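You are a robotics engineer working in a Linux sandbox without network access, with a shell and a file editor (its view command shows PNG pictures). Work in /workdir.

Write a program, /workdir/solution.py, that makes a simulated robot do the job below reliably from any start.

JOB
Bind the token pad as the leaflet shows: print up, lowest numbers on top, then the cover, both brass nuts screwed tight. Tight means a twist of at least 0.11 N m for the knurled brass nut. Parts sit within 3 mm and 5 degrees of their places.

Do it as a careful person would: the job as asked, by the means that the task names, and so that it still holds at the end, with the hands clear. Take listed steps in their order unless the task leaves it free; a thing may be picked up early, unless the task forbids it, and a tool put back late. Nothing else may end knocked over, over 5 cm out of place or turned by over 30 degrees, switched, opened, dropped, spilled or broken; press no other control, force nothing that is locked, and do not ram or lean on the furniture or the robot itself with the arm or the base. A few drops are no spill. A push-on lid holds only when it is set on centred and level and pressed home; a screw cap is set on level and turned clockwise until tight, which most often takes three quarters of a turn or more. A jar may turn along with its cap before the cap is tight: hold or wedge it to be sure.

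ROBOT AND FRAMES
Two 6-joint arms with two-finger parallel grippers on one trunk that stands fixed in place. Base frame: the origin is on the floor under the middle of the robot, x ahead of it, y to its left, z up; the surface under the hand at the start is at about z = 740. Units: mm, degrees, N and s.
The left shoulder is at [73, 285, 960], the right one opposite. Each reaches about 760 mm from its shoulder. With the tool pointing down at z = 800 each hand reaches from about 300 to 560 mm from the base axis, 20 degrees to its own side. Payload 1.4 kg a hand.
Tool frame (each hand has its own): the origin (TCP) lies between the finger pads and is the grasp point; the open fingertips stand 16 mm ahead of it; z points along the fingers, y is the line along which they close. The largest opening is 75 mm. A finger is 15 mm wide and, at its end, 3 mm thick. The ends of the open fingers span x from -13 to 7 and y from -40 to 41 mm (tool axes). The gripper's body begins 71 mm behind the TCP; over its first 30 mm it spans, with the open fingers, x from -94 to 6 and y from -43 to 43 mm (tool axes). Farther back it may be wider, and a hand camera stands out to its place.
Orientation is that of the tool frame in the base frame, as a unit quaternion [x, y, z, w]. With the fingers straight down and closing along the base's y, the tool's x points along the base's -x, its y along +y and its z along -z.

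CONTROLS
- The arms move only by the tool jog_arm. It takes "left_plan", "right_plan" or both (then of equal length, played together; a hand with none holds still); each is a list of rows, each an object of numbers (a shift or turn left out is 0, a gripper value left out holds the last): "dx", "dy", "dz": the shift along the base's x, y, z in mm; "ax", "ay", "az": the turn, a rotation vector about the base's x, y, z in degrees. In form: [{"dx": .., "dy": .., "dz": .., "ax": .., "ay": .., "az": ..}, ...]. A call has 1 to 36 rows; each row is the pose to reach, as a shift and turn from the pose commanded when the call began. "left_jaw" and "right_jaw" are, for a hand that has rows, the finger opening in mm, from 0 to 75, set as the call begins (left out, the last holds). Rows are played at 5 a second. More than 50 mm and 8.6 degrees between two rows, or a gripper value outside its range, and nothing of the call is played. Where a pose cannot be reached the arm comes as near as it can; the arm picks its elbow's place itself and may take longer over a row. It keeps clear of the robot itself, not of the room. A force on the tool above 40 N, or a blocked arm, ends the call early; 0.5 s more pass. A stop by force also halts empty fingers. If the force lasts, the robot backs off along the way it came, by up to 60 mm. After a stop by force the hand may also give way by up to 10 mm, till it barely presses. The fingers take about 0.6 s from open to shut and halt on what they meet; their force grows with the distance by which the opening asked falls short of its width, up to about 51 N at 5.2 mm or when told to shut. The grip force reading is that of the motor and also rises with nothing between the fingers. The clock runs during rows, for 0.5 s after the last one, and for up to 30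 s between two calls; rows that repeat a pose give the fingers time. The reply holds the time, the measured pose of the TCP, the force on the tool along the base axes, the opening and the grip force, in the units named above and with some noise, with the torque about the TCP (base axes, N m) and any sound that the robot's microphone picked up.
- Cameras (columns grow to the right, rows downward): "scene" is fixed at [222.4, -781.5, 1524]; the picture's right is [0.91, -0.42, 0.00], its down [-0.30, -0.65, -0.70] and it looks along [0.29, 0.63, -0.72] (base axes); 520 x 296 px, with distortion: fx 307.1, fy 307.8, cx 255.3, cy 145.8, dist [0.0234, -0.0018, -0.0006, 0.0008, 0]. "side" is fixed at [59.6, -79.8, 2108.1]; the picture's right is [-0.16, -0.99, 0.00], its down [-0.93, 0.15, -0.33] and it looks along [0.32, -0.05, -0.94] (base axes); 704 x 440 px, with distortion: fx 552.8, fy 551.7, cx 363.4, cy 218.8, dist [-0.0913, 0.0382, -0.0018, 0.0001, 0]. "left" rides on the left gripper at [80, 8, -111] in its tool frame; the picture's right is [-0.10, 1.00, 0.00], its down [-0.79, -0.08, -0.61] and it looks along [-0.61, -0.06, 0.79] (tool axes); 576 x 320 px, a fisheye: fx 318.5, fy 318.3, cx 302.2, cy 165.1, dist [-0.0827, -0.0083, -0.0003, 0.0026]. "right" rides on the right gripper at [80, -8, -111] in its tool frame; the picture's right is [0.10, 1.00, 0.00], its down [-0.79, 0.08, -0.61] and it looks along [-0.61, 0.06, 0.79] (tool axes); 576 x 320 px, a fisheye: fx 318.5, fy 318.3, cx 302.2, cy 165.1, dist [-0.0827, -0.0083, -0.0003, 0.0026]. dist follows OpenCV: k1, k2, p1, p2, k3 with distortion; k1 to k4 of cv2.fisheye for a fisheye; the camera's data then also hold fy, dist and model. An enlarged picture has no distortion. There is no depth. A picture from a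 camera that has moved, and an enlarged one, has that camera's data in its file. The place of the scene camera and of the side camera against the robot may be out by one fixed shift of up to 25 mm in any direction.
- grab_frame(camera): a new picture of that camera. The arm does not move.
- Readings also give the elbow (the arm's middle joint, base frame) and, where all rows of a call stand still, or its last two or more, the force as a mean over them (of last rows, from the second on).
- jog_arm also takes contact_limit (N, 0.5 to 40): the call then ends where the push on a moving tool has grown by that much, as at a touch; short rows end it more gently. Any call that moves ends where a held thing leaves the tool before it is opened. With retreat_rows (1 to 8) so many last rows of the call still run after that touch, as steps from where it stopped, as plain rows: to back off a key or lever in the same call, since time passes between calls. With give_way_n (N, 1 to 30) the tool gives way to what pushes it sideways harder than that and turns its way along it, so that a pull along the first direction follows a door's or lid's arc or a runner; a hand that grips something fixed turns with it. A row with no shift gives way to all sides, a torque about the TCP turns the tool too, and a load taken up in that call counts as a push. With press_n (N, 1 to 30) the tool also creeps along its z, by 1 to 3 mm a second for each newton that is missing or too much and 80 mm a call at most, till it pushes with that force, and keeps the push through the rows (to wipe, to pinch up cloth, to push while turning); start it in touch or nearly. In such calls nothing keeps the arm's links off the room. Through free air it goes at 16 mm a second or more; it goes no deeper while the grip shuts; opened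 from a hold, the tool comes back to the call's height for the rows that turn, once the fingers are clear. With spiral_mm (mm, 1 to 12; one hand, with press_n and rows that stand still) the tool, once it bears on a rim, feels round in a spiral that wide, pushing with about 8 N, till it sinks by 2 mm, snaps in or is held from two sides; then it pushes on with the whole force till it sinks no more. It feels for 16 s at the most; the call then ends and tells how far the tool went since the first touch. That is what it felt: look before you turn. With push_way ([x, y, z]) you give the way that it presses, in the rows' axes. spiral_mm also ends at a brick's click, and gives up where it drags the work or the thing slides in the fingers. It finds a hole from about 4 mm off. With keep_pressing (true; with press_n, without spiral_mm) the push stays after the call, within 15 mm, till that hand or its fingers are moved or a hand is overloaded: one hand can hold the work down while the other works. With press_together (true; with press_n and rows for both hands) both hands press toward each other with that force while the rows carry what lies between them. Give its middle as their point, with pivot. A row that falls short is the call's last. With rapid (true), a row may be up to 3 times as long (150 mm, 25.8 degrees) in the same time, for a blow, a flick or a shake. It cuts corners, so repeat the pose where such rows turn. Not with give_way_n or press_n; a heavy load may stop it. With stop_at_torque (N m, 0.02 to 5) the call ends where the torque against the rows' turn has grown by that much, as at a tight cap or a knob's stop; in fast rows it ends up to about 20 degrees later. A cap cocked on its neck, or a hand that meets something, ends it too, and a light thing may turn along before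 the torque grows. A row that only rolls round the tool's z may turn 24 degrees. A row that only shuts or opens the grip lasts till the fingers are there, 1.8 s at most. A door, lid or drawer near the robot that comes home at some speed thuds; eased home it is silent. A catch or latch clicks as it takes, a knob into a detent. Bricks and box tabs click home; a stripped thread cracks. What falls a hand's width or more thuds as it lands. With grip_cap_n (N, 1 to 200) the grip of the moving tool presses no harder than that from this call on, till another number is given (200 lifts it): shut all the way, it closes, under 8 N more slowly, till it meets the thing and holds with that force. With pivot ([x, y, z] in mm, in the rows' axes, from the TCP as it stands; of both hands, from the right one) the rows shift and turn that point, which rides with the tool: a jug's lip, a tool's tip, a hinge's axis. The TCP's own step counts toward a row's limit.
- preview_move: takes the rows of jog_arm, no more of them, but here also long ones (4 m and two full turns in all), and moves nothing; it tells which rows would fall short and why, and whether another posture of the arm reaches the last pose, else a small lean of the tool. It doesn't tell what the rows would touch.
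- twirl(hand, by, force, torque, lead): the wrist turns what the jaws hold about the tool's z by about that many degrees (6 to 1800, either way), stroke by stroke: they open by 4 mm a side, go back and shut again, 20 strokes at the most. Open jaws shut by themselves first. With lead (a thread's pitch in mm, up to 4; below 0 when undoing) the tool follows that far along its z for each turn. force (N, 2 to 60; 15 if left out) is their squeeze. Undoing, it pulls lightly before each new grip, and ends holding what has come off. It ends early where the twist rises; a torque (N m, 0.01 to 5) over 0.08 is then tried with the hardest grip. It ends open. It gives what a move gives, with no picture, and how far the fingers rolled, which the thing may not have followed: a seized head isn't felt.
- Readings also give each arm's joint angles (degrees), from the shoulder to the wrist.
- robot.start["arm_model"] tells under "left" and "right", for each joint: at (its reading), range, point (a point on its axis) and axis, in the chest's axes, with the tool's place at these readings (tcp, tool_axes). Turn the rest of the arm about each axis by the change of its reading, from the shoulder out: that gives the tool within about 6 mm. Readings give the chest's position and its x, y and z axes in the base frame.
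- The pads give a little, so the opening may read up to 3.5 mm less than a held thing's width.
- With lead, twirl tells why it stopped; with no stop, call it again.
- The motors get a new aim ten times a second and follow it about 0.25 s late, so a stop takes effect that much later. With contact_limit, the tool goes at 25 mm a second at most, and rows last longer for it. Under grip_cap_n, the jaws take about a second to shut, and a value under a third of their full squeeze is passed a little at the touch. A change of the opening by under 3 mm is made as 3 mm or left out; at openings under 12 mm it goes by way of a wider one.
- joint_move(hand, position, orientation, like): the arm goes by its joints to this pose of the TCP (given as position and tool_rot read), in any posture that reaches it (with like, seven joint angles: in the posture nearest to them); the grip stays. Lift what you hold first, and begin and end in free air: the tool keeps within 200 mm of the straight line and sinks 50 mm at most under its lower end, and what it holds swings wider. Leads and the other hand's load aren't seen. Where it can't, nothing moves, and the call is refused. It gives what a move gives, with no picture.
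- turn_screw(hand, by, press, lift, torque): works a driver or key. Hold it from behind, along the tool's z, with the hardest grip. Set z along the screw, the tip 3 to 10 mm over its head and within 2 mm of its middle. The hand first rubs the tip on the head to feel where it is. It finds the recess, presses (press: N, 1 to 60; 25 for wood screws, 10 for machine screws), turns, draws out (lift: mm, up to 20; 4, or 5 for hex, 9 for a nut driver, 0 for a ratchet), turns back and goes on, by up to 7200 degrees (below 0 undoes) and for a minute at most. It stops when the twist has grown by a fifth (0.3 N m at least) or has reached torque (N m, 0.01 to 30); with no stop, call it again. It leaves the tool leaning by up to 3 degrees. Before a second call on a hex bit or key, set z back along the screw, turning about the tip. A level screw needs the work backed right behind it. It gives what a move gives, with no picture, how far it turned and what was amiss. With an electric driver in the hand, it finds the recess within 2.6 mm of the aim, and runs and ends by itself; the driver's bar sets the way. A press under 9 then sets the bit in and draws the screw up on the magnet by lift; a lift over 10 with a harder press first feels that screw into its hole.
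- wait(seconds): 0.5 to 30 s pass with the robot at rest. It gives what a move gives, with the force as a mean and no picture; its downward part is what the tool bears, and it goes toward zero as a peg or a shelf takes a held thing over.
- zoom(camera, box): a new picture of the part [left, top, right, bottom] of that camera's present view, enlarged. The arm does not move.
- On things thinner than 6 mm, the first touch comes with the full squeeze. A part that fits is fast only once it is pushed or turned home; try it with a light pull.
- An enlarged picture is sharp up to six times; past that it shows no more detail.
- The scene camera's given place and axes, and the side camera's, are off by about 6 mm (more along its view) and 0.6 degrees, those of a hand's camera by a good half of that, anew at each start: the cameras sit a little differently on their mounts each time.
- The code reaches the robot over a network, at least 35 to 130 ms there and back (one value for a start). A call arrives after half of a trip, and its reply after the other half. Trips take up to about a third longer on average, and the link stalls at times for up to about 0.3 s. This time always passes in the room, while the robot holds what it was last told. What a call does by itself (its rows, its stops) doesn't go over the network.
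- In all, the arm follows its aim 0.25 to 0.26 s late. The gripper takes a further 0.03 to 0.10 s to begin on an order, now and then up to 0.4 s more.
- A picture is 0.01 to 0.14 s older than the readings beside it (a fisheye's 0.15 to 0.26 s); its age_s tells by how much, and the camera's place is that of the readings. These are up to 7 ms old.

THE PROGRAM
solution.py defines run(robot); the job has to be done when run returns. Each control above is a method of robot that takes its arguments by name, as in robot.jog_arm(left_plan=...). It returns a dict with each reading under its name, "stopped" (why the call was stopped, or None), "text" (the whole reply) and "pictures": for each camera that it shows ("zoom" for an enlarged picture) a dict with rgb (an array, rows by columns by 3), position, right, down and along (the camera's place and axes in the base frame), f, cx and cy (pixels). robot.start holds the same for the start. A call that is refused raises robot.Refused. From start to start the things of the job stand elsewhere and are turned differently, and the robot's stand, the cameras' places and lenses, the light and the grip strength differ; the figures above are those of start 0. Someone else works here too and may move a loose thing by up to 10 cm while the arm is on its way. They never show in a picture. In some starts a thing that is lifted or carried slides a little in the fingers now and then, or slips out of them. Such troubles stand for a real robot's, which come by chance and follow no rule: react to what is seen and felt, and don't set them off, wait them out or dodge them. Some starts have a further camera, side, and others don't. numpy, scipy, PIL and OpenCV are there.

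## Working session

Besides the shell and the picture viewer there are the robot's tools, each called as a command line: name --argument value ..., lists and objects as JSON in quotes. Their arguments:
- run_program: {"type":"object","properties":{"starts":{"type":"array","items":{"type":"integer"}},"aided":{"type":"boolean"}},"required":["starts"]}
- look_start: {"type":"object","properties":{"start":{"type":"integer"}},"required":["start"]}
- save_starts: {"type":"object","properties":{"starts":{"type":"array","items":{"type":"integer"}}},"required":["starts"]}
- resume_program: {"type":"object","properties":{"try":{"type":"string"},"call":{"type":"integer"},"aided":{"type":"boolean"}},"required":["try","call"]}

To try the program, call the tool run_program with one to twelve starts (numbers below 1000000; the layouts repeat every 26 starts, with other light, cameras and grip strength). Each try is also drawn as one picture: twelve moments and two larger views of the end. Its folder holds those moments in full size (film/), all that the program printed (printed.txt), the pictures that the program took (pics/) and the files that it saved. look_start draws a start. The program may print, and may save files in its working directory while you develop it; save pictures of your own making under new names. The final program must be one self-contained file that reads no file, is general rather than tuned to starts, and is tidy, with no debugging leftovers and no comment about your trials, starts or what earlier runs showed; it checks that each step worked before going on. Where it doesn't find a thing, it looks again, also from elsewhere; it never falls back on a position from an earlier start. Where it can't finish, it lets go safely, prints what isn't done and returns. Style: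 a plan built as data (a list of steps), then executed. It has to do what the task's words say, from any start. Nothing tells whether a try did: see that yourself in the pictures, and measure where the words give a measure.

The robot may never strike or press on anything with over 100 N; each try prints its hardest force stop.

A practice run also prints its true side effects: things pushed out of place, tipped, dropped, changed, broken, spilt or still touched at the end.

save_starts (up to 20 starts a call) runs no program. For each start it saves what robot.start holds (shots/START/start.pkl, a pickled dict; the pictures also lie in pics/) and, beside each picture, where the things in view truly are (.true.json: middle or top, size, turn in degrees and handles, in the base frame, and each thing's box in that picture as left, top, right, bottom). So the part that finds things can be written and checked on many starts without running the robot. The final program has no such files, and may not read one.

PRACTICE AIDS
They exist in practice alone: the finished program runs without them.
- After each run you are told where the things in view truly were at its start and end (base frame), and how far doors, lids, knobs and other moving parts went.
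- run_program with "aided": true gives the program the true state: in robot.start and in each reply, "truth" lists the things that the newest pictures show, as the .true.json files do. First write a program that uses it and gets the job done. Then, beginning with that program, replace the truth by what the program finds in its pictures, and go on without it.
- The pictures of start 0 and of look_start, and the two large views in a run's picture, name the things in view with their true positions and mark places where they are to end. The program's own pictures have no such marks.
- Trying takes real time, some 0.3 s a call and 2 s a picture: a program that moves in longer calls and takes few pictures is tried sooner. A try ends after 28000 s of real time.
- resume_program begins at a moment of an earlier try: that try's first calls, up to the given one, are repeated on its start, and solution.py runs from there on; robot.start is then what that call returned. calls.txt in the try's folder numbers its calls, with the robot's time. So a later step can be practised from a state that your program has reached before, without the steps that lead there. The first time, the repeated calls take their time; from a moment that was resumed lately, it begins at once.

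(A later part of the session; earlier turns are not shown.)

```bash
cd /workdir && cat src/c_vision.py
```

```text
# ------------------------------------------------------------------- parts

TABLE = 740.0
LENGTH, WIDTH = 150.0, 54.0
HOLES = np.array([[-52.0, 17.0, 0.0], [52.0, 17.0, 0.0]])
HOLE_RADIUS, POST_RADIUS, POST_TOP = 3.67, 3.0, 55.0
NUT_RADIUS, NUT_HEIGHT, NUT_BORE = 11.0, 11.0, 3.2
NUT_PROFILE = ((10.2, 0), (10.85, 0.7), (10.85, 10.3), (10.2, 11))
NUT_FACE = NUT_PROFILE[:2]      # all that looks like brass where the nut's side mirrors the cover
POST_PROFILE = ((1.9, 0), (3.15, 2), (3.15, 7))
HALF_TURN = flat_pose(0, 0, 0, 180)
THICKNESS = {"board": 3.7, "blue": 10.0, "green": 10.0, "yellow": 10.0, "pink": 10.0, "cover": 3.0}

# hue (middle, half width), least saturation and least value, against the table's grey
COLOURS = {"board": (29, 9, 0.27, 0.30), "blue": (213, 16, 0.20, 0.45), "green": (126, 24, 0.14, 0.45),
           "yellow": (48, 9, 0.35, 0.45), "pink": (334, 16, 0.20, 0.45), "cover": (2, 11, 0.38, 0.30),
           "brass": (42, 12, 0.42, 0.12)}


def slab_corners(border=0.0, heights=(0.0,)):
    return np.array(list(itertools.product((-LENGTH / 2 - border, LENGTH / 2 + border),
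                                           (-WIDTH / 2 - border, WIDTH / 2 + border), heights)))


def nut_points(border=0.0):
    return np.vstack([(NUT_RADIUS + border) * ring(24) - drop * UP for drop in (0, NUT_HEIGHT)])


def height_of(name):
    return NUT_HEIGHT if name == "nut" else THICKNESS[name]


def body_of(name):
    """The corner points of a part, in its own frame."""
    return nut_points() if name == "nut" else slab_corners(0, (0, -THICKNESS[name]))


def foot_of(name, frame):
    """The height of a part's lowest point."""
    return apply(frame, body_of(name))[:, 2].min()


def gripper_hulls(width):
    """Corner points, in the tool frame, of both fingers and of the gripper's body."""
    hulls = []
    for side in (-1, 1):
        inner = side * width / 2
        hulls.append([(x, inner + side * y, z) for x, y, z in (
            (8, 0, 17), (-10, 0, 17), (8, 5, 17), (-10, 5, 17), (8, 14, -20), (-45, 0, -20),
            (8, 0, -71), (-96, 0, -62), (8, 34, -62), (-96, 34, -62))])
    hulls.append([(x, y, z) for x in (-96, 8) for y in (-60, 60) for z in (-64, -100)])
    return [np.array(hull, float) for hull in hulls]


def silhouette(view, points):
    """The mask of a convex body with these corner points."""
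    mask = np.zeros(view.rgb.shape[:2], np.uint8)
    pixels = view.project(points)
    pixels = pixels[(abs(pixels) < 1.5e4).all(1)]
    if len(pixels):
        cv2.fillConvexPoly(mask, cv2.convexHull(pixels.round().astype(np.int32)), 1)
    return mask > 0


def read_colours(view, cast, hulls):
    """Gives the view its colours against the table's grey, and a mask of what these bodies leave free."""
    view.free = np.ones(view.rgb.shape[:2], np.uint8)
    for hull in hulls:
        dense = hull[:, None] + (hull - hull[:, None]) * np.linspace(0, 1, 5)[:, None, None, None]
        view.free[silhouette(view, dense.reshape(-1, 3))] = 0
    view.smooth = cv2.GaussianBlur(view.rgb, (0, 0), 0.7)
    pixels = view.project(table_grid((470, -60), (260, 480), 4.0, TABLE))
    seen = view.shows(pixels) & (sample(view.free, pixels) > 0)
    colours = sample(view.smooth, pixels)[seen] if seen.sum() > 200 else view.smooth[::4, ::4].reshape(-1, 3)
    if cast is None:
        light = colours[colours.mean(1) >= np.percentile(colours.mean(1), 40)]
        cast = np.median(light / light.mean(1, keepdims=True), 0)
    colours = colours / cast
    grey = colours[np.ptp(colours, axis=1) < 0.16 * colours.max(1)]
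    level = np.percentile((grey if len(grey) > 50 else colours).mean(1), 65)
    view.cast = cast
    view.hsv = cv2.cvtColor((view.smooth / (cast * max(level, 20))).astype(np.float32), cv2.COLOR_RGB2HSV)
    return view


def table_grid(middle, half, step, height):
    """Points of a level grid; rows go along x and columns along y."""
    xs, ys = (m + np.arange(-int(h / step), int(h / step) + 1) * step for m, h in zip(middle, half))
    return np.stack(np.meshgrid(xs, ys, [height], indexing="ij"), -1)[:, :, 0]


def coloured(hsv, name, burnt=False):
    """Where the pixels have that colour; burnt ones are paler and off in hue."""
    hue, spread, saturation, value = COLOURS[name]
    spread, saturation = spread + 20 * burnt, saturation * (1 - 0.45 * burnt)
    return (abs(wrap(hsv[..., 0] - hue)) < spread) & (hsv[..., 1] > saturation) & (hsv[..., 2] > value)


def filled(mask):
    """The mask with its print, labels and holes filled in."""
    out = cv2.morphologyEx(mask.astype(np.uint8), cv2.MORPH_OPEN, np.ones((2, 2), np.uint8), anchor=(0, 0))
    out = (cv2.dilate(out, np.ones((5, 5), np.uint8)) > 0) & mask
    out = cv2.morphologyEx(out.astype(np.uint8), cv2.MORPH_CLOSE, np.ones((3, 3), np.uint8))
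    cv2.drawContours(out, cv2.findContours(out, cv2.RETR_EXTERNAL, cv2.CHAIN_APPROX_SIMPLE)[0], -1, 1, -1)
    return out.astype(np.float32)


def slab_mask(view, name):
    """Where the picture has a slab's colour; the cover's white label counts as its own."""
    burnt = (view.smooth.max(2) > 248) & (view.smooth.min(2) < 240) & (name not in ("board", "cover"))
    mask = filled(coloured(view.hsv, name, burnt))
    spanned = np.zeros_like(mask)
    if name == "cover":
        for contour in cv2.findContours(mask.astype(np.uint8), cv2.RETR_EXTERNAL, cv2.CHAIN_APPROX_SIMPLE)[0]:
            cv2.fillConvexPoly(spanned, cv2.convexHull(contour), 1)
    return np.maximum(mask, spanned * (view.hsv[..., 2] > 1.15))


def slab_outline(thickness, eye, with_sides):
    """Points on a slab's edges with their outward directions and the number of their edge."""
    points, outward, edge = [], [], []
    for number, (out, reach, half) in enumerate((((1, 0, 0), LENGTH, WIDTH), ((-1, 0, 0), LENGTH, WIDTH),
                                                 ((0, 1, 0), WIDTH, LENGTH), ((0, -1, 0), WIDTH, LENGTH))):
        out = np.array(out, float)
        along = np.linspace(2.5 - half / 2, half / 2 - 2.5, 24 if half == WIDTH else 44)
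        drop = thickness if with_sides and eye @ out > reach / 2 else 0.0
        points.append(out * reach / 2 + along[:, None] * np.cross(UP, out) - drop * UP)
        outward.append(np.tile(out, (len(along), 1)))
        edge.append(np.full(len(along), number))
    return np.vstack(points), np.vstack(outward), np.concatenate(edge)


def hole_outline():
    return (np.vstack([hole + HOLE_RADIUS * ring(16) for hole in HOLES]), np.tile(-ring(16), (2, 1)),
            np.repeat([4, 5], 16))


def image_normals(view, frame, points, outward, along=None):
    """Where edge points show, and the picture's directions across their edges."""
    along = np.cross(UP, outward) if along is None else along
    pixels = view.project(apply(frame, points))
    tangent = unit(view.project(apply(frame, points + 0.2 * along)) - pixels)
    normals = tangent[:, ::-1] * [1, -1]
    sign = np.sign(((view.project(apply(frame, points + 0.2 * outward)) - pixels) * normals).sum(1))
    return pixels, normals * sign[:, None]


def unhidden(view, pixels, normals):
    probes = pixels[:, None] + normals[:, None] * np.array([-4, 0, 4])[:, None]
    return (view.shows(probes) & (sample(view.free, probes) > 0)).all(1)


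def mask_edges(view, mask, pixels, normals, reach, least=0.6):
    """How far along the normals the mask ends."""
    steps = np.arange(-reach - 4, reach + 5)
    profile = sample(mask, pixels[:, None] + normals[:, None] * steps[:, None])
    total = np.cumsum(profile, 1)
    drop = (2 * total[:, 4:-4] - total[:, :-8] - total[:, 8:]) / 4
    best = (drop - 0.25 * abs(steps[4:-4]) / reach).argmax(1)
    offsets = steps[4:-4][best] + 0.5
    found = drop[np.arange(len(best)), best] > least
    return offsets, found & unhidden(view, pixels + normals * offsets[:, None], normals)


def colour_edges(view, pixels, normals, reach=3.5):
    """How far along the normals the colour has half left that of the inside."""
    steps = np.arange(-reach - 1, reach + 0.1, 0.5)
    profile = sample(view.smooth, pixels[:, None] + normals[:, None] * steps[:, None])
    change = np.linalg.norm(profile - profile[:, :3].mean(1, keepdims=True), axis=2)
    half = change.max(1) / 2
    after = np.maximum((change > half[:, None]).argmax(1), 1)
    rows = np.arange(len(after))
    low, high = change[rows, after - 1], change[rows, after]
    offsets = steps[after - 1] + 0.5 * (half - low) / np.maximum(high - low, 1e-3)
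    return offsets, (half > 6) & (abs(offsets) < reach - 1) & unhidden(view, pixels, normals)


def adjust(view, frame, points, normals, targets, prior, leeway, tolerance):
    """Moves a frame till its edge points show on their targets; leeway is the prior's spread."""
    for _ in range(4):
        world = apply(frame, points)
        pixels = view.project(world)
        errors = ((pixels - targets) * normals).sum(1)
        slopes = np.stack([((view.project(world + 0.01 * axis) - pixels) * normals).sum(1) / 0.01
                           for axis in np.eye(3)], 1)
        jacobian = np.hstack([slopes, np.radians(np.cross(world - frame[:3, 3], slopes))])
        weights = 1 / (1 + (errors / tolerance) ** 2) ** 2 / (2 * tolerance) ** 2
        away = difference(frame, prior)
        information = jacobian.T @ (jacobian * weights[:, None]) + np.diag(1 / leeway ** 2)
        step = -np.linalg.solve(information, jacobian.T @ (weights * errors) + away / leeway ** 2)
        frame = pose(frame[:3, 3] + step[:3], from_rotvec(step[3:]) @ frame[:3, :3])
    return frame, errors, np.linalg.inv(information)


class Fit:
    """A slab's frame (the middle of its top, y toward the holes) and how well the picture bears it out."""

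    def __init__(self, frame, support, covariance):
        self.frame, self.support, self.covariance = frame, support, covariance
        spread = np.sqrt(np.diag(covariance))
        self.good = bool(support[:4].sum() > 1.5 and spread[:3].max() < 2.0 and spread[3:].max() < 1.5)


def fit_slab(view, name, guess, leeway=(40, 40, 15, 6, 6, 20), reach=24, holes=True):
    leeway, frame = np.array(leeway, float), guess
    mask = slab_mask(view, name)
    for span in [r for r in (48, 24, 24, 12, 8, 4) if r <= reach]:
        eye = apply(inverse(frame), view.pose[:3, 3])
        points, outward, _ = slab_outline(THICKNESS[name], eye, True)
        pixels, normals = image_normals(view, frame, points, outward)
        offsets, found = mask_edges(view, mask, pixels, normals, span)
        targets = pixels + normals * offsets[:, None]
        frame = adjust(view, frame, points[found], normals[found], targets[found], guess, leeway,
                       max(span / 2, 1.5))[0]
    for tolerance in (2.0, 1.0, 0.6):
        outline = slab_outline(THICKNESS[name], frame[:3, 3], False)
        if holes and name != "board":
            outline = [np.concatenate(pair) for pair in zip(outline, hole_outline())]
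        points, outward, edge = outline
        pixels, normals = image_normals(view, frame, points, outward)
        offsets, found = colour_edges(view, pixels, normals)
        found &= sample(mask, (pixels - 4 * normals)[None])[0] > 0.5
        targets = pixels + normals * offsets[:, None]
        frame, errors, covariance = adjust(view, frame, points[found], normals[found], targets[found], guess,
                                           leeway, tolerance)
    support = np.bincount(edge[found][abs(errors) < 0.8], minlength=6) / np.maximum(np.bincount(edge, minlength=6), 1)
    return Fit(frame, support, covariance)


def search_slab(view, name, height, middle=(480, -50), half=(370, 640), step=4.0):
    """The level places that explain a slab's colour, best first, each with the share of the slab that shows."""
    grid = table_grid(middle, half, step, height)
    pixels = view.project(grid)
    seen = view.shows(pixels) & (sample(view.free, pixels) > 0)
    hsv = sample(view.hsv, pixels.round())
    own = (sample(slab_mask(view, name), pixels) > 0.5) & seen
    if own.sum() * step ** 2 < 1500:
        return []
    bare = seen & ~own & (hsv[..., 2] > 0.6) & (hsv[..., 2] < 1.35)
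    paper = seen & ~own & (hsv[..., 2] > 1.35) & (hsv[..., 1] < 0.22)
    inside, around = own.astype(np.float32) - bare, 0.7 * (own | paper).astype(np.float32)
    span = np.arange(-int(95 / step), int(95 / step) + 1) * step
    yaws, scores = np.arange(0, 180, 5), []
    for yaw in yaws:
        along, across = (abs(span[:, None] * d[0] + span * d[1]) for d in (heading(yaw), heading(yaw + 90)))
        beyond = np.maximum(along - LENGTH / 2, across - WIDTH / 2)
        body = np.clip(0.5 - beyond / step, 0, 1).astype(np.float32)
        band = ((beyond > 5) & (beyond < 16)).astype(np.float32)
        scores.append((cv2.filter2D(inside, -1, body, borderType=cv2.BORDER_CONSTANT)
                       - cv2.filter2D(around, -1, band, borderType=cv2.BORDER_CONSTANT)) / body.sum())
    best, score, places = np.argmax(scores, 0), np.max(scores, 0), []
    while len(places) < 3 and score.max() > 0.3:
        peak = np.unravel_index(score.argmax(), score.shape)
        places.append((flat_pose(*grid[peak], yaws[best[peak]]), float(score[peak])))
        score[np.linalg.norm(grid - grid[peak], axis=2) < 90] = 0
    return places


def search_blob(view, name, height, middle):
    """The level place of the largest patch of a slab's colour near there, whatever its shape; or None."""
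    grid = table_grid(middle, (130, 130), 2.0, height)
    pixels = view.project(grid)
    own = (sample(slab_mask(view, name) * view.free, pixels) > 0.5) & view.shows(pixels)
    if own.sum() < 300:
        return None
    labels = cv2.connectedComponents(own.astype(np.uint8))[1]
    points = grid[labels == np.bincount(labels[own]).argmax()]
    along = np.linalg.eigh(np.cov(points.T))[1][:, -1]
    return flat_pose(*points.mean(0), np.degrees(np.arctan2(along[1], along[0])))


def print_share(view, frame):
    """How much of a slab's upper face is printed on."""
    pixels = view.project(apply(frame, table_grid((0, 0), (LENGTH / 2 - 5, WIDTH / 2 - 4), 0.5, 0)))
    face = sample(view.smooth, pixels).mean(2).astype(np.uint8)
    ground = cv2.medianBlur(face, 25).astype(float)
    seen = view.shows(pixels) & (sample(view.free, pixels) > 0)
    return ((abs(face - ground) > 0.2 * ground) & seen).sum() / max(seen.sum(), 1)


def search_nuts(view):
    """The frames (middle of the top) of brass blobs that have a nut's shape and stand on the table."""
    mask = filled(coloured(view.hsv, "brass") & (view.free > 0)).astype(np.uint8)
    count, labels, stats, centres = cv2.connectedComponentsWithStats(mask)
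    nuts = []
    for label in range(1, count):
        ray = view.ray(centres[label])
        if stats[label, cv2.CC_STAT_AREA] < 30 or ray[2] > -0.15:
            continue
        middle = view.pose[:3, 3] + ray * (TABLE + NUT_HEIGHT / 2 - view.pose[2, 3]) / ray[2]
        frame = pose(middle + NUT_HEIGHT / 2 * UP)
        blob, body = labels == label, silhouette(view, apply(frame, nut_points()))
        wide, near = (silhouette(view, apply(frame, nut_points(border))) for border in (9, 3))
        around = view.hsv[wide & ~near]
        if (blob & body).sum() > 0.48 * (blob | body).sum() and 200 < middle[0] < 790 and abs(middle[1]) < 680:
            if np.mean((around[:, 1] < 0.3) & (around[:, 2] < 1.45)) > 0.55:
                nuts.append(frame)
    return nuts


def brassiness(view):
    hue, saturation = view.hsv[..., 0], view.hsv[..., 1]
    return np.clip((saturation - 0.48) / 0.28, 0, 1) * np.clip((24 - abs(hue - 40)) / 8, 0, 1)


def nut_map(view):
    """The map of brass, with the glare that a nut's flat face may throw."""
    glare = (view.smooth[..., :2].min(2) > 235) & (view.hsv[..., 1] > 0.3)
    return np.maximum(brassiness(view), glare)


def revolved(profile):
    """Points of a round body, from the radii and depths of its rings."""
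    return np.vstack([radius * ring(48) - depth * UP for radius, depth in profile])


def round_outline(view, frame, profile, shafted):
    """The body's outermost points for all directions of the picture, but for those toward its shaft."""
    points, normals = revolved(profile), ring(48)[:, :2]
    if shafted:
        top, below = view.project(apply(frame, [[0, 0, 0], [0, 0, -10]]))
        normals = normals[normals @ unit(below - top) < 0.1]
    pixels = view.project(apply(frame, points))
    outermost = (pixels @ normals.T).argmax(0)
    return points[outermost], pixels[outermost], normals


def pixels_per_mm(view, frame):
    return np.linalg.norm(np.subtract(*view.project([frame[:3, 3], frame[:3, 3] + view.pose[:3, 0]])))


def match_round(view, brass, guess, profile, shafted=False):
    """How well a round body, set like the guess, matches a map of brass at best; and its frame there."""
    centred = copy.copy(view)
    centred.centre = view.centre - view.project(guess[:3, 3]) + np.array(brass.shape[::-1]) // 2
    body = silhouette(centred, apply(guess, revolved(profile)))
    band = silhouette(centred, apply(guess, revolved([(r + 2.5, d + 2 * e) for r, d in profile for e in (-1, 1)])))
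    if shafted:
        band &= ~silhouette(centred, apply(guess, revolved([(POST_RADIUS + 0.7, 3), (POST_RADIUS + 0.7, 50)])))
    band &= ~body
    pattern = (body / max(body.sum(), 1) - band / max(band.sum(), 1)).astype(np.float32)
    score = cv2.filter2D(brass, -1, pattern, borderType=cv2.BORDER_CONSTANT)
    ray = view.ray(np.array(np.unravel_index(score.argmax(), score.shape)[::-1]))
    return score.max(), pose(view.pose[:3, 3] + ray * (guess[2, 3] - view.pose[2, 3]) / ray[2], guess[:3, :3])


def fit_round(view, brass, guess, profile, leeway, shafted=False):
    """The frame (middle of the top) of a round body in a map of brass, or None where it doesn't show."""
    leeway, scale = np.array(leeway, float), pixels_per_mm(view, guess)
    score, frame = match_round(view, brass, guess, profile, shafted)
    if score < 0.35:
        return None
    for reach in (2.0, 1.0, 0.6, 0.4):
        points, pixels, normals = round_outline(view, frame, profile, shafted)
        offsets, found = mask_edges(view, brass, pixels, normals, int(reach * scale) + 2, 0.25)
        if not shafted and reach < 1:
            rim = NUT_BORE * ring(24)
            at, inward = image_normals(view, frame, rim, -ring(24))
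            shift, seen = colour_edges(view, at, inward, 0.8 * scale)
            points, pixels, normals = np.vstack([points, rim]), np.vstack([pixels, at]), np.vstack([normals, inward])
            offsets, found = np.append(offsets, shift), np.append(found, seen)
        targets = pixels + normals * offsets[:, None]
        frame, errors, _ = adjust(view, frame, points[found], normals[found], targets[found], guess, leeway,
                                  0.3 * reach * scale)
    debug_round(view, frame, targets[found], score, found.mean(), errors / scale)
    tolerance, share = (0.3, 0.5) if shafted else (0.45, 0.33)
    return frame if (abs(errors) < tolerance * scale).sum() > share * len(points) else None


def fit_post(view, guess):
    """The frame of a post's head near the guess, or None. Yellow paper round it is taken off the map of brass,
    and glare counts as brass if the head matches better for it."""
    around = view.project(apply(guess, [radius * ring(48) for radius in (6, 8, 10)]))
    disc = cv2.getStructuringElement(cv2.MORPH_ELLIPSE, (2 * int(2.4 * pixels_per_mm(view, guess)) + 1,) * 2)
    maps = []
    for brass in (brassiness(view), nut_map(view)):
        ground = min(np.percentile(sample(brass, around), 65), 0.6)
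        maps.append(cv2.morphologyEx(np.maximum(brass - ground, 0) / (1 - ground), cv2.MORPH_CLOSE, disc))
    brass = max(maps, key=lambda brass: match_round(view, brass, guess, POST_PROFILE, shafted=True)[0])
    return fit_round(view, brass, guess, POST_PROFILE, (10, 10, 0.01, 0.01, 0.01, 0.01), shafted=True)


def fit_nut(view, guess, normal=UP):
    """The frame of a nut near the guess, or None. Its size tells its distance but roughly, so it is moved
    along the line of sight toward the plane with that normal in which the guess lies."""
    brass, leeway = nut_map(view), (30, 30, 10, 0.05, 0.05, 0.05)
    frame = fit_round(view, brass, guess, NUT_PROFILE, leeway)
    if frame is None and match_round(view, brass, guess, NUT_FACE)[0] > 0.75:
        frame = fit_round(view, brass, guess, NUT_FACE, leeway)
    if frame is None or abs(frame[2, 3] - guess[2, 3]) > 14:
        return None
    sight = frame[:3, 3] - view.pose[:3, 3]
    slope, gap = unit(sight) @ normal, (guess - frame)[:3, 3] @ normal
    return shifted(frame, unit(sight) * gap * slope / (slope ** 2 + 35 ** 2 / (sight @ sight)))


def fit_loose_nut(view, guess):
    """The same for a nut that may also stand on its rim."""
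    brass = nut_map(view)
    score, place = match_round(view, brass, guess, NUT_PROFILE)
    score = max(score, match_round(view, brass, guess, NUT_FACE)[0])
    rims = [place @ pose(rot=turn(heading(yaw), 90)) @ pose(NUT_HEIGHT / 2 * UP) for yaw in range(0, 180, 15)]
    scores = [match_round(view, brass, rim, NUT_PROFILE)[0] for rim in rims] if score < 0.8 else [0]
    debug('stance', round(score, 2), round(max(scores), 2))
    if max(score, *scores) < 0.55:
        return None
    return fit_nut(view, rims[np.argmax(scores)] if max(scores) > max(score + 0.08, 0.6) else guess)


def search_pad(view, pad):
    """The rough frames of the nuts on the pad, loose or on its posts."""
    grid = apply(pad, table_grid((0, 0), (LENGTH / 2 + 14, WIDTH / 2 + 14), 1.0, NUT_HEIGHT + 2))
    radii = np.hypot(*np.mgrid[-10:11, -10:11])
    face = ((radii > 4) & (radii < 10)).astype(np.float32)
    score = cv2.filter2D(sample(nut_map(view), view.project(grid)), -1, face / face.sum())
    nuts = []
    while score.max() > 0.45:
        peak = grid[np.unravel_index(score.argmax(), score.shape)]
        nuts.append(pose(peak))
        score[np.linalg.norm(grid - peak, axis=2) < 21] = 0
    return nuts


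def facing(view, name, frame):
    """The frame or its half turn, whichever has the holes or posts on its +y side, and how clear that is."""
    scores = []
    for side in (frame, frame @ HALF_TURN):
        if name == "board":
            points = HOLES[:, None] + np.linspace(6, POST_TOP - 5, 16)[:, None] * UP
            pixels = view.project(apply(side, points))
            hsv = sample(view.hsv, pixels.round())
            marks = coloured(hsv, "brass") & (hsv[..., 1] > 0.58)
        else:
            pixels = view.project(apply(side, HOLES[:, None] + np.vstack([ring(6) * 1.0, ring(12) * 2.3])))
            paper = np.median(sample(view.smooth, view.project(apply(side, HOLES[:, None] + ring(24) * 6.5))), 1)
            change = np.linalg.norm(sample(view.smooth, pixels) - paper[:, None], axis=2)
            marks = change > 0.22 * np.linalg.norm(paper, axis=1)[:, None]
        seen = view.shows(pixels) & (sample(view.free, pixels) > 0)
        scores.append((marks & seen).sum() / seen.sum() if seen.sum() > 8 else 0.5)
    return (frame if scores[0] >= scores[1] else frame @ HALF_TURN), abs(scores[0] - scores[1])


def fingertip(view, tip):
    """The pixel of the fingertip that is expected at this frame's origin, or None where it isn't clear."""
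    middle, ahead, beside = view.project(apply(tip, [[0, 0, 0], [0, 0, 1], [0, 1, 0]]))
    across = beside - middle
    onward = across[::-1] * [1, -1]
    onward *= np.sign(onward @ (ahead - middle))
    a, b = np.meshgrid(np.arange(-18, 18, 0.1), np.arange(-22, 14, 0.1))
    pixels = middle + a[..., None] * across + b[..., None] * onward
    value = sample(view.smooth, pixels).max(2)
    dark = (value < (np.percentile(value[:60], 15) + np.percentile(value, 65)) / 2).astype(np.uint8)
    labels = cv2.connectedComponents(cv2.morphologyEx(dark, cv2.MORPH_OPEN, np.ones((5, 5), np.uint8)))[1]
    if not labels[0].any():
        return None
    finger = labels == np.bincount(labels[0][labels[0] > 0]).argmax()
    cap = finger & (b > b[finger].max() - 2.0)
    return pixels[cap].mean(0) if 450 < cap.sum() < 850 else None
```

```bash
cd /workdir && cat src/e_bench.py src/f_plan.py
```

```text
# ----------------------------------------------------------- the workplace

FIRST_NUMBERS = {"pink": 1, "yellow": 501, "green": 1001, "blue": 1501}
WADS = sorted(FIRST_NUMBERS, key=FIRST_NUMBERS.get, reverse=True)   # from the bottom up
REST = np.array([112.0, 40.0, 14.0])
LOOKOUTS = ((0, 250, 985, 2), (55, 260, 985, 3), (45, 340, 1000, 22), (15, 340, 1000, 22), (-20, 330, 1000, 22))


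def top_points(length, width):
    return table_grid((0, 0), (1, 1), 1 / 12, 0)[:, ::3].reshape(-1, 3) * [length / 2, width / 2, 1]


class Bench:
    """Both arms, and what is known of the things on the table."""

    def __init__(self, robot):
        self.link, self.calibration = Link(robot), Calibration()
        self.arms = [Arm(self.link, hand, self.calibration) for hand in HANDS]
        self.slabs, self.nuts, self.rests, self.bumps, self.blind_spots = {}, [], [], [], []
        self.stack, self.turns, self.printed = ["board"], [0.0, 0.0], {}

    def level(self, name):
        """The height at which a part's top is expected."""
        if name == "nut":
            return TABLE + NUT_HEIGHT
        if name in self.stack:
            return TABLE + sum(THICKNESS[below] for below in self.stack[:self.stack.index(name) + 1])
        raised = name == "cover" and (name not in self.slabs or self.slabs[name][2, 3] > TABLE + 10)
        return TABLE + THICKNESS[name] + raised * REST[2]

    def pad(self, above=0.0):
        """The frame of the pad's top, or one that much higher."""
        return levelled(self.slabs[self.stack[-1]], self.level(self.stack[-1]) + above)

    def heads(self, pad=None):
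        """Where the posts end."""
        return apply(levelled(self.pad() if pad is None else pad, TABLE + POST_TOP), HOLES)

    def on_posts(self, frame):
        """Whether a slab at this frame has the posts in its holes."""
        if self.stack[-1] not in self.slabs:
            return False
        return np.linalg.norm((apply(frame, HOLES) - self.heads())[:, :2], axis=1).max() < 12

    def note(self, name, frame):
        if name == "nut":
            self.nuts = [other for other in self.nuts if distance(other, frame) > 21] + [frame]
            return
        self.slabs[name] = frame
        if name in self.stack or self.on_posts(frame):
            return
        gap = frame[2, 3] - TABLE - THICKNESS[name]
        if name == "cover" and abs(gap - REST[2]) < 5:
            self.rests = [other for other in self.rests if distance(other, frame) > 21] + [frame]
        if gap > 8 or tilt_of(frame) > 3.5:
            self.bumps.append(frame)    # something lies under the slab there

    def forget(self, name, frame):
        self.slabs.pop(name, None)
        self.nuts = [other for other in self.nuts if name != "nut" or distance(other, frame) > 21]

    def obstacles(self, name, frame):
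        """Points on all that stands on the table, but for the part that lies at this frame."""
        points = [apply(other, top_points(LENGTH, WIDTH)) for kind, other in self.slabs.items() if kind != name]
        points += [apply(other, nut_points()) for other in self.nuts if name != "nut" or distance(other, frame) > 21]
        points += [apply(rest, top_points(*REST[:2])) - THICKNESS["cover"] * UP for rest in self.rests
                   if name != "cover" or distance(rest, frame) > 21]
        if name not in self.stack and self.stack[-1] in self.slabs:
            points += [self.heads() - drop * UP for drop in np.arange(5, POST_TOP, 5)]
            points += [head + POST_RADIUS * ring(6) for head in self.heads()]
        return np.vstack([np.zeros((0, 3)), *points])

    def park(self, arm):
        parked = arm.radial(*LOOKOUTS[-1])
        if distance(arm.tool(), parked) > 30:
            arm.travel(parked)

    def go(self, arm, target):
        """Travels there, with the other arm out of the way."""
        self.park(next(other for other in self.arms if other is not arm))
        arm.travel(target)

    # ---- looking

    def measure(self, arm, name, guess):
        """A close look at a part that lies about there; its frame, or None."""
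        frame = self.measure_nut(arm, guess) if name == "nut" else self.measure_slab(arm, name, guess)
        if frame is not None:
            self.forget(name, guess)
            self.note(name, frame)
        return frame

    def measure_nut(self, arm, guess):
        on_pad = guess[2, 3] > self.level("nut") + 25
        level = self.pad(NUT_HEIGHT)[2, 3] if on_pad else self.level("nut")
        for _ in range(2):
            guess = levelled(guess, level)
            frame = fit_loose_nut(arm.look(apply(guess, nut_points(10 if on_pad else 22))), guess)
            if frame is None or distance(frame, guess) < 12:
                break
            guess = frame
        return frame if frame is None or tilt_of(frame) > 45 else levelled(frame, level)

    def is_borne(self, name, frame):
        """Whether anything could bear a slab at this frame; the leaflet's pictures of the parts hang in the air."""
        by_pad = self.stack[-1] in self.slabs and distance(frame, self.pad()) < 100
        return foot_of(name, frame) - TABLE < (POST_TOP + 8 if by_pad or tilt_of(frame) < 25 else 13)

    def fit_from(self, view, name, guess, tilt):
        """Fits a slab that may be tilted by about so much against the guess; None if the picture doesn't agree."""
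        stacked = name in self.stack[1:]
        rise, tilt = (2, np.clip(tilt_of(self.slabs[name]), 0.7, 4)) if stacked else (30, tilt)
        leeway = (60, 60, rise, tilt, tilt, 20)
        frame, clarity = facing(view, name, fit_slab(view, name, guess, leeway, 48).frame)
        if stacked and frame[:3, 0] @ self.pad()[:3, 0] < 0:
            frame = frame @ HALF_TURN
        fit = fit_slab(view, name, frame, leeway, 8)
        debug_fit(self, view, name, fit, tilt, clarity, print_share(view, fit.frame))
        sure = fit.support[2:4].min() > 0.2 if stacked else clarity > 0.25 or tilt_of(fit.frame) > 45
        return fit if fit.good and sure and self.is_borne(name, fit.frame) else None

    def fit_fallen(self, view, name, near):
        """The best fit of a slab that has come to rest on or against the pad, or None."""
        fits = []
        for rise, leans in ((45, (0, -30, 30)), (25, (0, -25, 25)), (33, (-55, 55, -85, 85))):
            place = search_blob(view, name, TABLE + rise, near[:2, 3])
            for lean in () if place is None else leans:
                guess = place @ pose(rot=turn((1, 0, 0), lean))
                if apply(inverse(guess), view.pose[:3, 3])[2] > 40:
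                    fits.append(self.fit_from(view, name, guess, 20))
        fits = [fit for fit in fits if fit and fit.support.sum() > 3.3 and foot_of(name, fit.frame) > TABLE - 8]
        return max(fits, key=lambda fit: fit.support.sum(), default=None)

    def measure_slab(self, arm, name, guess):
        for _ in range(2):
            view = arm.look(apply(guess, slab_corners(22, (0, 30 if name == "board" else 0))))
            places = [place for place, _ in search_slab(view, name, guess[2, 3], guess[:2, 3], (170, 170))]
            nearest = min(places, key=lambda place: distance(place, guess), default=guess)
            guess = guess if tilt_of(guess) > 4 and distance(nearest, guess) < 20 else nearest
            fit = self.fit_from(view, name, guess, 6)
            if name not in self.stack and not (fit and fit.support.sum() > 4):
                fallen = self.fit_fallen(view, name, guess)
                fit = fallen if not fit or fallen and fallen.support.sum() > fit.support.sum() + 0.5 else fit
            if fit:
                in_camera = inverse(view.pose) @ fit.frame
                self.printed[name] = print_share(view, fit.frame) > 0.05
                if name not in self.stack and self.on_posts(fit.frame):
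                    self.calibration.observe(arm, view, name, fit, self.pad(THICKNESS[name])[2, 3])
                elif name != "cover" or name in self.stack:
                    self.calibration.observe(arm, view, name, fit, self.level(name))
                return arm.place(view).pose @ in_camera
            if not places or view.shows(view.project(apply(guess, slab_corners()))).all():
                break
        return None

    def scan(self, arm, names):
        """Looks for these parts in a wide picture from where the arm is; gives the frames found, by name."""
        view, found = arm.look(), {}
        for name in names:
            if name == "nut":
                guesses = search_nuts(arm.place(view))
            else:
                places = search_slab(arm.place(view), name, self.level(name))
                guesses = [place for place, share in places if share > 0.4]
            looks = (self.measure(arm, name, guess) for guess in guesses
                     if distance(guess, view.pose) < 620 and guess[0, 3] < 790)
            frames = list(itertools.islice((frame for frame in looks if frame is not None), 3 if name == "nut" else 1))
            if name == "nut":
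                self.nuts = frames + [nut for nut in self.nuts if all(distance(nut, frame) > 40 for frame in frames)]
            if frames:
                found[name] = frames[0]
        return found

    def survey(self):
        for arm in self.arms:
            self.park(arm)
        for arm in self.arms:
            arm.calibrate_camera()
            for lookout in LOOKOUTS:
                self.go(arm, arm.radial(*lookout))
                self.scan(arm, [*WADS, "board", "cover", "nut"])
        for arm in self.arms:
            for name in sorted(set(self.slabs) - {"cover"}, key=lambda name: arm.radius(self.slabs[name][:3, 3])):
                for _, tool in itertools.islice(self.overlooks(self.slabs[name][:3, 3], [arm]), 2):
                    if self.calibration.sightings[arm.hand] < 6:
                        self.go(arm, tool)
                        self.measure(arm, name, self.slabs[name])

    def overlooks(self, point, arms=None):
        """Arms and poses from which that point shows well, best first."""
        for arm in sorted(arms or self.arms, key=lambda arm: arm.radius(point)):
            radius = arm.radius(point)
            reach, pitch = np.clip(radius - 60, 230, 470), np.clip((radius - 500) / 8, 0, 25)
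            tools = [arm.radial(swing - arm.side * arm.azimuth(point), reach, point[2] + height, pitch)
                     for swing, height in ((0, 150), (16, 200), (-16, 175))]
            tools[1:1] = [pointing(point + 110 * UP, arm.azimuth(point) + yaw) for yaw in (-85, 85)]
            yield from ((arm, tool) for tool in tools if radius < 800 and arm.margin(tool) > 0)

    def look_over(self, name, guess, count):
        """Looks for a part from so many places over the guess; gives its frame, or None."""
        for arm, tool in itertools.islice(self.overlooks(guess[:3, 3]), count):
            self.go(arm, tool)
            frame = self.measure(arm, name, guess)
            frame = self.scan(arm, [name]).get(name) if frame is None else frame
            if frame is not None:
                return frame
        return None

    def locate(self, name, hint):
        """A part's present frame: where it was seen last, or else wherever it is."""
        frame = None if hint is None else self.look_over(name, hint, 5)
        if frame is not None:
            return frame
        if hint is not None and name not in self.stack:
            self.forget(name, hint)
        for arm, lookout in itertools.product(self.arms, LOOKOUTS):
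            self.go(arm, arm.radial(*lookout))
            frame = self.scan(arm, [name]).get(name)
            if frame is not None:
                return frame
        raise Unseen(f"the {name} is nowhere to be seen")


# --------------------------------------------------------- choosing a grasp

Move = collections.namedtuple("Move", "arm stance grip ends")
LIFT = 76.0
SPOTS = np.array([flat_pose(x, y, TABLE, yaw) for x in range(280, 541, 30) for y in range(-360, 361, 30)
                  for yaw in range(0, 360, 20)])
SLIDES = np.array([length * heading(yaw) for length in (25, 45, 70, 100) for yaw in range(0, 360, 20)])
POSTS = np.vstack([HOLES + rise * UP for rise in np.arange(5, POST_TOP, 5)])


def grasp_pose(offset, yaw, pitch, depth, lean=0):
    """The tool in a part's frame, with the fingertips that far along its x and that deep beside it."""
    tool = pose(rot=turn((1, 0, 0), lean)) @ pointing((0, 0, 0), yaw, pitch)
    lowest = apply(tool, [(7, 0, 16), (-8, 0, 16)])[:, 2].min()
    contact = apply(tool, (7 * np.clip(pitch / 45, -1, 1), 0, 16))
    return shifted(tool, [offset - contact[0], -contact[1], -depth - lowest])


def is_propped(frame):
    """Whether a slab leans steeply, with one long edge against the posts or the pad."""
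    return abs(frame[2, 1]) > np.sin(np.radians(16))


def righted(name, frame):
    """The frame that the hand goes by: a propped slab is handled like a level one a little above its foot."""
    if not is_propped(frame):
        return frame
    top = foot_of(name, frame) + height_of(name) + np.interp(tilt_of(frame), (45, 55, 70, 85), (2, 10, 14, 26))
    return flat_pose(*apply(frame, -height_of(name) / 2 * UP)[:2], top, yaw_of(frame))


def stances(name, frame):
    """The frames, against a part's own, that its grasps may be set in."""
    yield inverse(frame) @ righted(name, frame)
    if 0.1 < abs(frame[2, 1]) < 0.7:
        way, height = np.sign(frame[2, 1]), height_of(name)
        edge = np.array([0, -way * WIDTH / 2, 0])
        yield pose(edge + [0, 5 * way, 0.35 * height], turn((1, 0, 0), -0.8 * way * height)) @ pose(-edge)
    elif is_propped(frame):
        yield inverse(frame) @ levelled(righted(name, frame), apply(frame, body_of(name))[:, 2].max())


def grasps(name, height, exact):
    """The ways to take a part with its top at that height, and how awkward each is.
    Exact ones hold it squarely and leave the camera a steep view, as the posts call for."""
    if name == "nut":
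        pitches = [0] if exact else (0, 15, 28, 38, 45, 49, 52)
        ways = itertools.product([0], range(0, 360, 20), [0], pitches, [(0, 7.5)])
    else:
        if name in WADS:
            leans = [(0, 8.0), (-4, 6.0), (4, 6.0)]
        elif TABLE + 10 < height < TABLE + 25:
            leans = [(0, 5.0), (-4, 6.5), (4, 6.5), (-8, 8.0), (8, 8.0)]
        else:
            leans = [(0, 3.5)]
        if exact:
            ways = itertools.product((-20, 0, 20), (0, 180), [0], (-8, 0, 8, 16), leans[:1])
        else:
            skews, pitches = (0, -14, 14, -27, 27), (-10, 0, 10, 20, 30, 38, 45)
            ways = itertools.product(range(-60, 61, 20), (0, 180), skews, pitches, leans)
    grips, awkward = zip(*[(grasp_pose(offset, yaw + skew, pitch, depth, lean),
                            0.3 * abs(offset) + 0.6 * abs(pitch) + 2.5 * abs(skew) + 15 * abs(lean))
                           for offset, yaw, skew, pitch, (lean, depth) in ways])
    return np.array(grips), np.array(awkward)


def touches(name):
    """The ways to set the shut fingertips on a part's top, and how awkward each is.
    A finger's back slips on brass, so it hooks over a nut's far rim."""
    spots = [(0, 0, 0)] if name == "nut" else itertools.product((-55, -20, 20, 55), (-14, 0, 14), [0])
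    tools, awkward, slants = [], [], ((0, 0), (25, 0), (40, 0), (55, 90), (55, -90))
    for spot, yaw, (pitch, roll) in itertools.product(spots, range(0, 360, 20), slants):
        if name == "nut" or np.linalg.norm(HOLES - spot, axis=1).min() > 15:
            beyond = 14 if roll and name == "nut" else 0
            tool = pointing(spot + beyond * heading(yaw), yaw, pitch) @ pose(-16 * UP, turn(UP, roll))
            tools.append(shifted(tool, -apply(tool, list(itertools.product((7, -8), (-3, 3), [16])))[:, 2].min() * UP))
            awkward.append(0.8 * pitch + 0.2 * abs(spot[0]) + 0.8 * abs(spot[1]))
    return np.array(tools), np.array(awkward)


def efforts(arms, frames, grips, lift=LIFT):
    """By arm, frame and grip: how near to its limits the arm works there; infinite where it can't."""
    tools = frames[:, None] @ grips
    margins = np.array([np.minimum(arm.margin(tools), arm.margin(shifted(tools, lift * UP)) + 4) for arm in arms])
    return np.where(margins > 4, 2.5 * np.maximum(20 - margins, 0), np.inf)


def grasp_costs(bench, name, frames):
    """How awkward it is to take a part that lies at each of these frames."""
    grips, awkward = grasps(name, frames[0, 2, 3], False)
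    easiest = np.argsort(awkward)[:400]
    return (awkward[easiest] + efforts(bench.arms, frames, grips[easiest])).min((0, 2))


def clearance(tool, obstacles, opening=OPEN):
    """How far the hand keeps from these points."""
    points = apply(inverse(tool), obstacles)
    return outside([*gripper_hulls(opening), CAMERA_HULL], points[np.linalg.norm(points, axis=1) < 230]).min(initial=99)


def blindness(bench, name, frame, tools, obstacles):
    """By arm and tool pose: a cost for places of the camera at which a look or a grasp has failed, or from which
    something taller hides a nut. Either gets only one more chance."""
    eyes = np.array([apply(tools, [arm.lens.pose[:3, 3]])[:, 0] for arm in bench.arms])
    costs = np.zeros(eyes.shape[:2])
    for spot in bench.blind_spots:
        costs = np.where(np.linalg.norm((eyes - spot)[..., :2], axis=2) < 40, np.where(costs, np.inf, 40), costs)
    taller = obstacles[obstacles[:, 2] > frame[2, 3] + 5]
    if name == "nut" and len(taller):
        hidden = cKDTree(taller).query(np.linspace(frame[:3, 3], eyes, 30))[0].min(0) < NUT_RADIUS + 5
        costs[hidden] += np.inf if bench.blind_spots else 120
    return costs


def room_at(points, obstacles):
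    """How far each point is from the nearest obstacle, seen from above."""
    return np.minimum(cKDTree(obstacles[:, :2]).query(points[..., :2])[0], 200)


def free_spots(bench, name, frame):
    """Places on the table where there is room to lay the part down."""
    spots = shifted(SPOTS, height_of(name) * UP)
    middles = apply(spots, [(x, 0, 0) for x in ([0] if name == "nut" else (-55, -28, 0, 28, 55))])
    bumps = [apply(bump, top_points(*REST[:2])) for bump in bench.bumps]
    room = room_at(middles, np.vstack([bench.obstacles(name, frame), *bumps])).min(1)
    keep = room > 52
    if name != "board":
        keep &= np.linalg.norm(spots[:, None, :2, 3] - bench.heads()[:, :2], axis=2).min(1) > 110
    return spots[keep], 0.3 * np.maximum(80 - room[keep], 0)


def best_move(bench, name, frame, ends, costs, exact):
    """The handiest way to carry a part to one of these frames; None if there is none.
    The costs are those of the frames, for both arms or for each."""
    obstacles, on_edge = bench.obstacles(name, frame), abs(frame[2, 1]) > 0.7 and foot_of(name, frame) < TABLE + 2.5
    openings = np.arange(OPEN, 22, -7) if name == "nut" or on_edge else [OPEN]
    beside = obstacles[obstacles[:, 2] > foot_of(name, frame) + 2.5] if name == "nut" else obstacles
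    for stance in () if exact and is_propped(frame) or not len(ends) else stances(name, frame):
        place = frame @ stance
        grips, awkward = grasps(name, place[2, 3], exact)
        start = awkward + efforts(bench.arms, place[None], grips)
        start += blindness(bench, name, frame, place @ grips, obstacles)[:, None]
        least = start.min((0, 1))
        if tilt_of(place) > 5:
            least[apply(place @ grips, [(0, -40, 16), (0, 40, 16)])[..., 2].min(1) < TABLE - 1] = np.inf
        if tilt_of(ends[0]) > 90:
            least[((ends[0] @ grips)[:, 2, 2] > -0.2) | ((ends[0] @ grips)[:, 2, 3] < TABLE + 110)] = np.inf
        usable = (i for i in np.argsort(least) if np.isfinite(least[i])
                  and all(clearance(place @ grips[i], beside, opening) > 2.5 for opening in openings)
                  and (name != "board" or clearance(grips[i], POSTS) > 2.5))
        usable = list(itertools.islice(usable, 40))
        total = start[..., usable] + efforts(bench.arms, ends, grips[usable]) + costs[..., None] if usable else []
        for index in np.argsort(total, axis=None)[:600]:
            hand, end, way = np.unravel_index(index, total.shape)
            grip = grips[usable[way]]
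            if np.isfinite(total[hand, end, way]) and (exact or clearance(ends[end] @ grip, obstacles) > 5):
                debug('move', name, exact, HANDS[hand], round(total[hand, end, way]), 'grip', grip[:3, 3], round(yaw_of(grip) + 180), round(180 - tilt_of(grip)), 'to', ends[end][:3, 3], round(yaw_of(ends[end])), 'stance', round(tilt_of(stance)))
                return Move(bench.arms[hand], stance, grip, ends[np.argsort(total[hand, :, way])])
    return None


def best_slide(bench, name, frame, costs_at):
    """The handiest way to drag a part to frames for which that function gives low costs; None if there is none."""
    obstacles, ends = bench.obstacles(name, frame), shifted(np.tile(frame, (len(SLIDES), 1, 1)), SLIDES)
    ends[:, 2, 3] = frame[2, 3] if name in bench.stack else TABLE + height_of(name)
    face = apply(frame, nut_points() if name == "nut" else top_points(LENGTH, WIDTH))
    room = room_at(face + np.linspace(0, 1, 8)[:, None, None, None] * SLIDES[:, None], obstacles).min(-1)
    lengths = np.linalg.norm(SLIDES, axis=1)
    costs = np.minimum(costs_at(ends), 500 + np.linalg.norm(ends[:, :2, 3] - [330, 0], axis=1)) + 0.3 * lengths
    costs += 6 * np.maximum(26 - room[-1], 0) + 25 * np.maximum(np.minimum(room[0], 12) - room.min(0), 0)
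    grips, awkward = touches(name)
    total = awkward + efforts(bench.arms, frame[None], grips) + efforts(bench.arms, ends, grips) + costs[:, None]
    for index in np.argsort(total, axis=None)[:600]:
        hand, end, way = np.unravel_index(index, total.shape)
        clear = all(clearance(place @ grips[way], obstacles, 0) > 3 for place in (frame, ends[end]))
        clear &= name not in bench.stack or clearance(grips[way], POSTS, 0) > 12
        if np.isfinite(total[hand, end, way]) and clear:
            debug('slide', name, HANDS[hand], round(total[hand, end, way]), 'grip', grips[way][:3, 3], round(180 - tilt_of(grips[way])), 'by', SLIDES[end], room[[0, -1], end])
            return Move(bench.arms[hand], np.eye(4), grips[way], ends[[end]])
    return None


def next_move(bench, name, frame, goals, goal_costs):
    """The move that takes a part to one of its goals, or else to a spot from where one move will;
    and whether it is the last."""
    print_up = bench.printed.get(name, True)
    move = best_move(bench, name, frame, goals, goal_costs, True) if print_up else overturning(bench, name, frame)
    if move:
        return move, print_up
    spots, costs = free_spots(bench, name, frame)
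    grips, awkward = grasps(name, TABLE, True)
    arrival = (efforts(bench.arms, goals, grips) + goal_costs[..., None]).min(1, keepdims=True)
    if not np.isfinite(arrival).any():
        raise Trouble(f"no hand can take the {name} to the pad")
    onward = (awkward + efforts(bench.arms, spots, grips) + arrival).min((0, 2))
    onward = np.minimum(onward, 300 + np.linalg.norm(spots[:, :2, 3] - [330, 0], axis=1))
    return best_move(bench, name, frame, spots, costs + onward + 0.05 * distance(spots, frame), False), False


def overturning(bench, name, frame):
    """A move that stands a slab on its end, leaning so that it falls on its other face; or None."""
    spots, costs = free_spots(bench, name, frame)
    foot = np.array([LENGTH / 2, 0, 0])
    leaning = pose(-foot - THICKNESS[name] * UP, turn((0, 1, 0), 107)) @ pose(-foot)
    for side in () if is_propped(frame) else (np.eye(4), HALF_TURN):
        move = best_move(bench, name, frame, spots @ leaning @ side, 3 * costs + 0.1 * distance(spots, frame), False)
        if move:
            return move
    return None


def turning_costs(arms, heads):
    """By arm and post: how awkward it is to turn a nut there."""
    costs = []
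    for arm in arms:
        frames = np.array([flat_pose(*head, arm.azimuth(head)) for head in heads])
        grips = np.array([pointing(14 * UP, yaw) for yaw in (-60, 0, 60)])
        costs.append(efforts([arm], frames, grips, 42)[0].max(1))
    return np.array(costs)


def site_costs(bench, sites):
    """How awkward it is to build the pad at each of these frames."""
    sites = shifted(sites, (TABLE - sites[:, 2:3, 3]) * UP)
    grips, awkward = grasps("blue", TABLE, True)
    costs = (awkward + efforts(bench.arms, shifted(sites, 14 * UP), grips, 90)).min((0, 2))
    return costs + sum(turning_costs(bench.arms, apply(sites, [hole + POST_TOP * UP])[:, 0]).min(0) for hole in HOLES)
```

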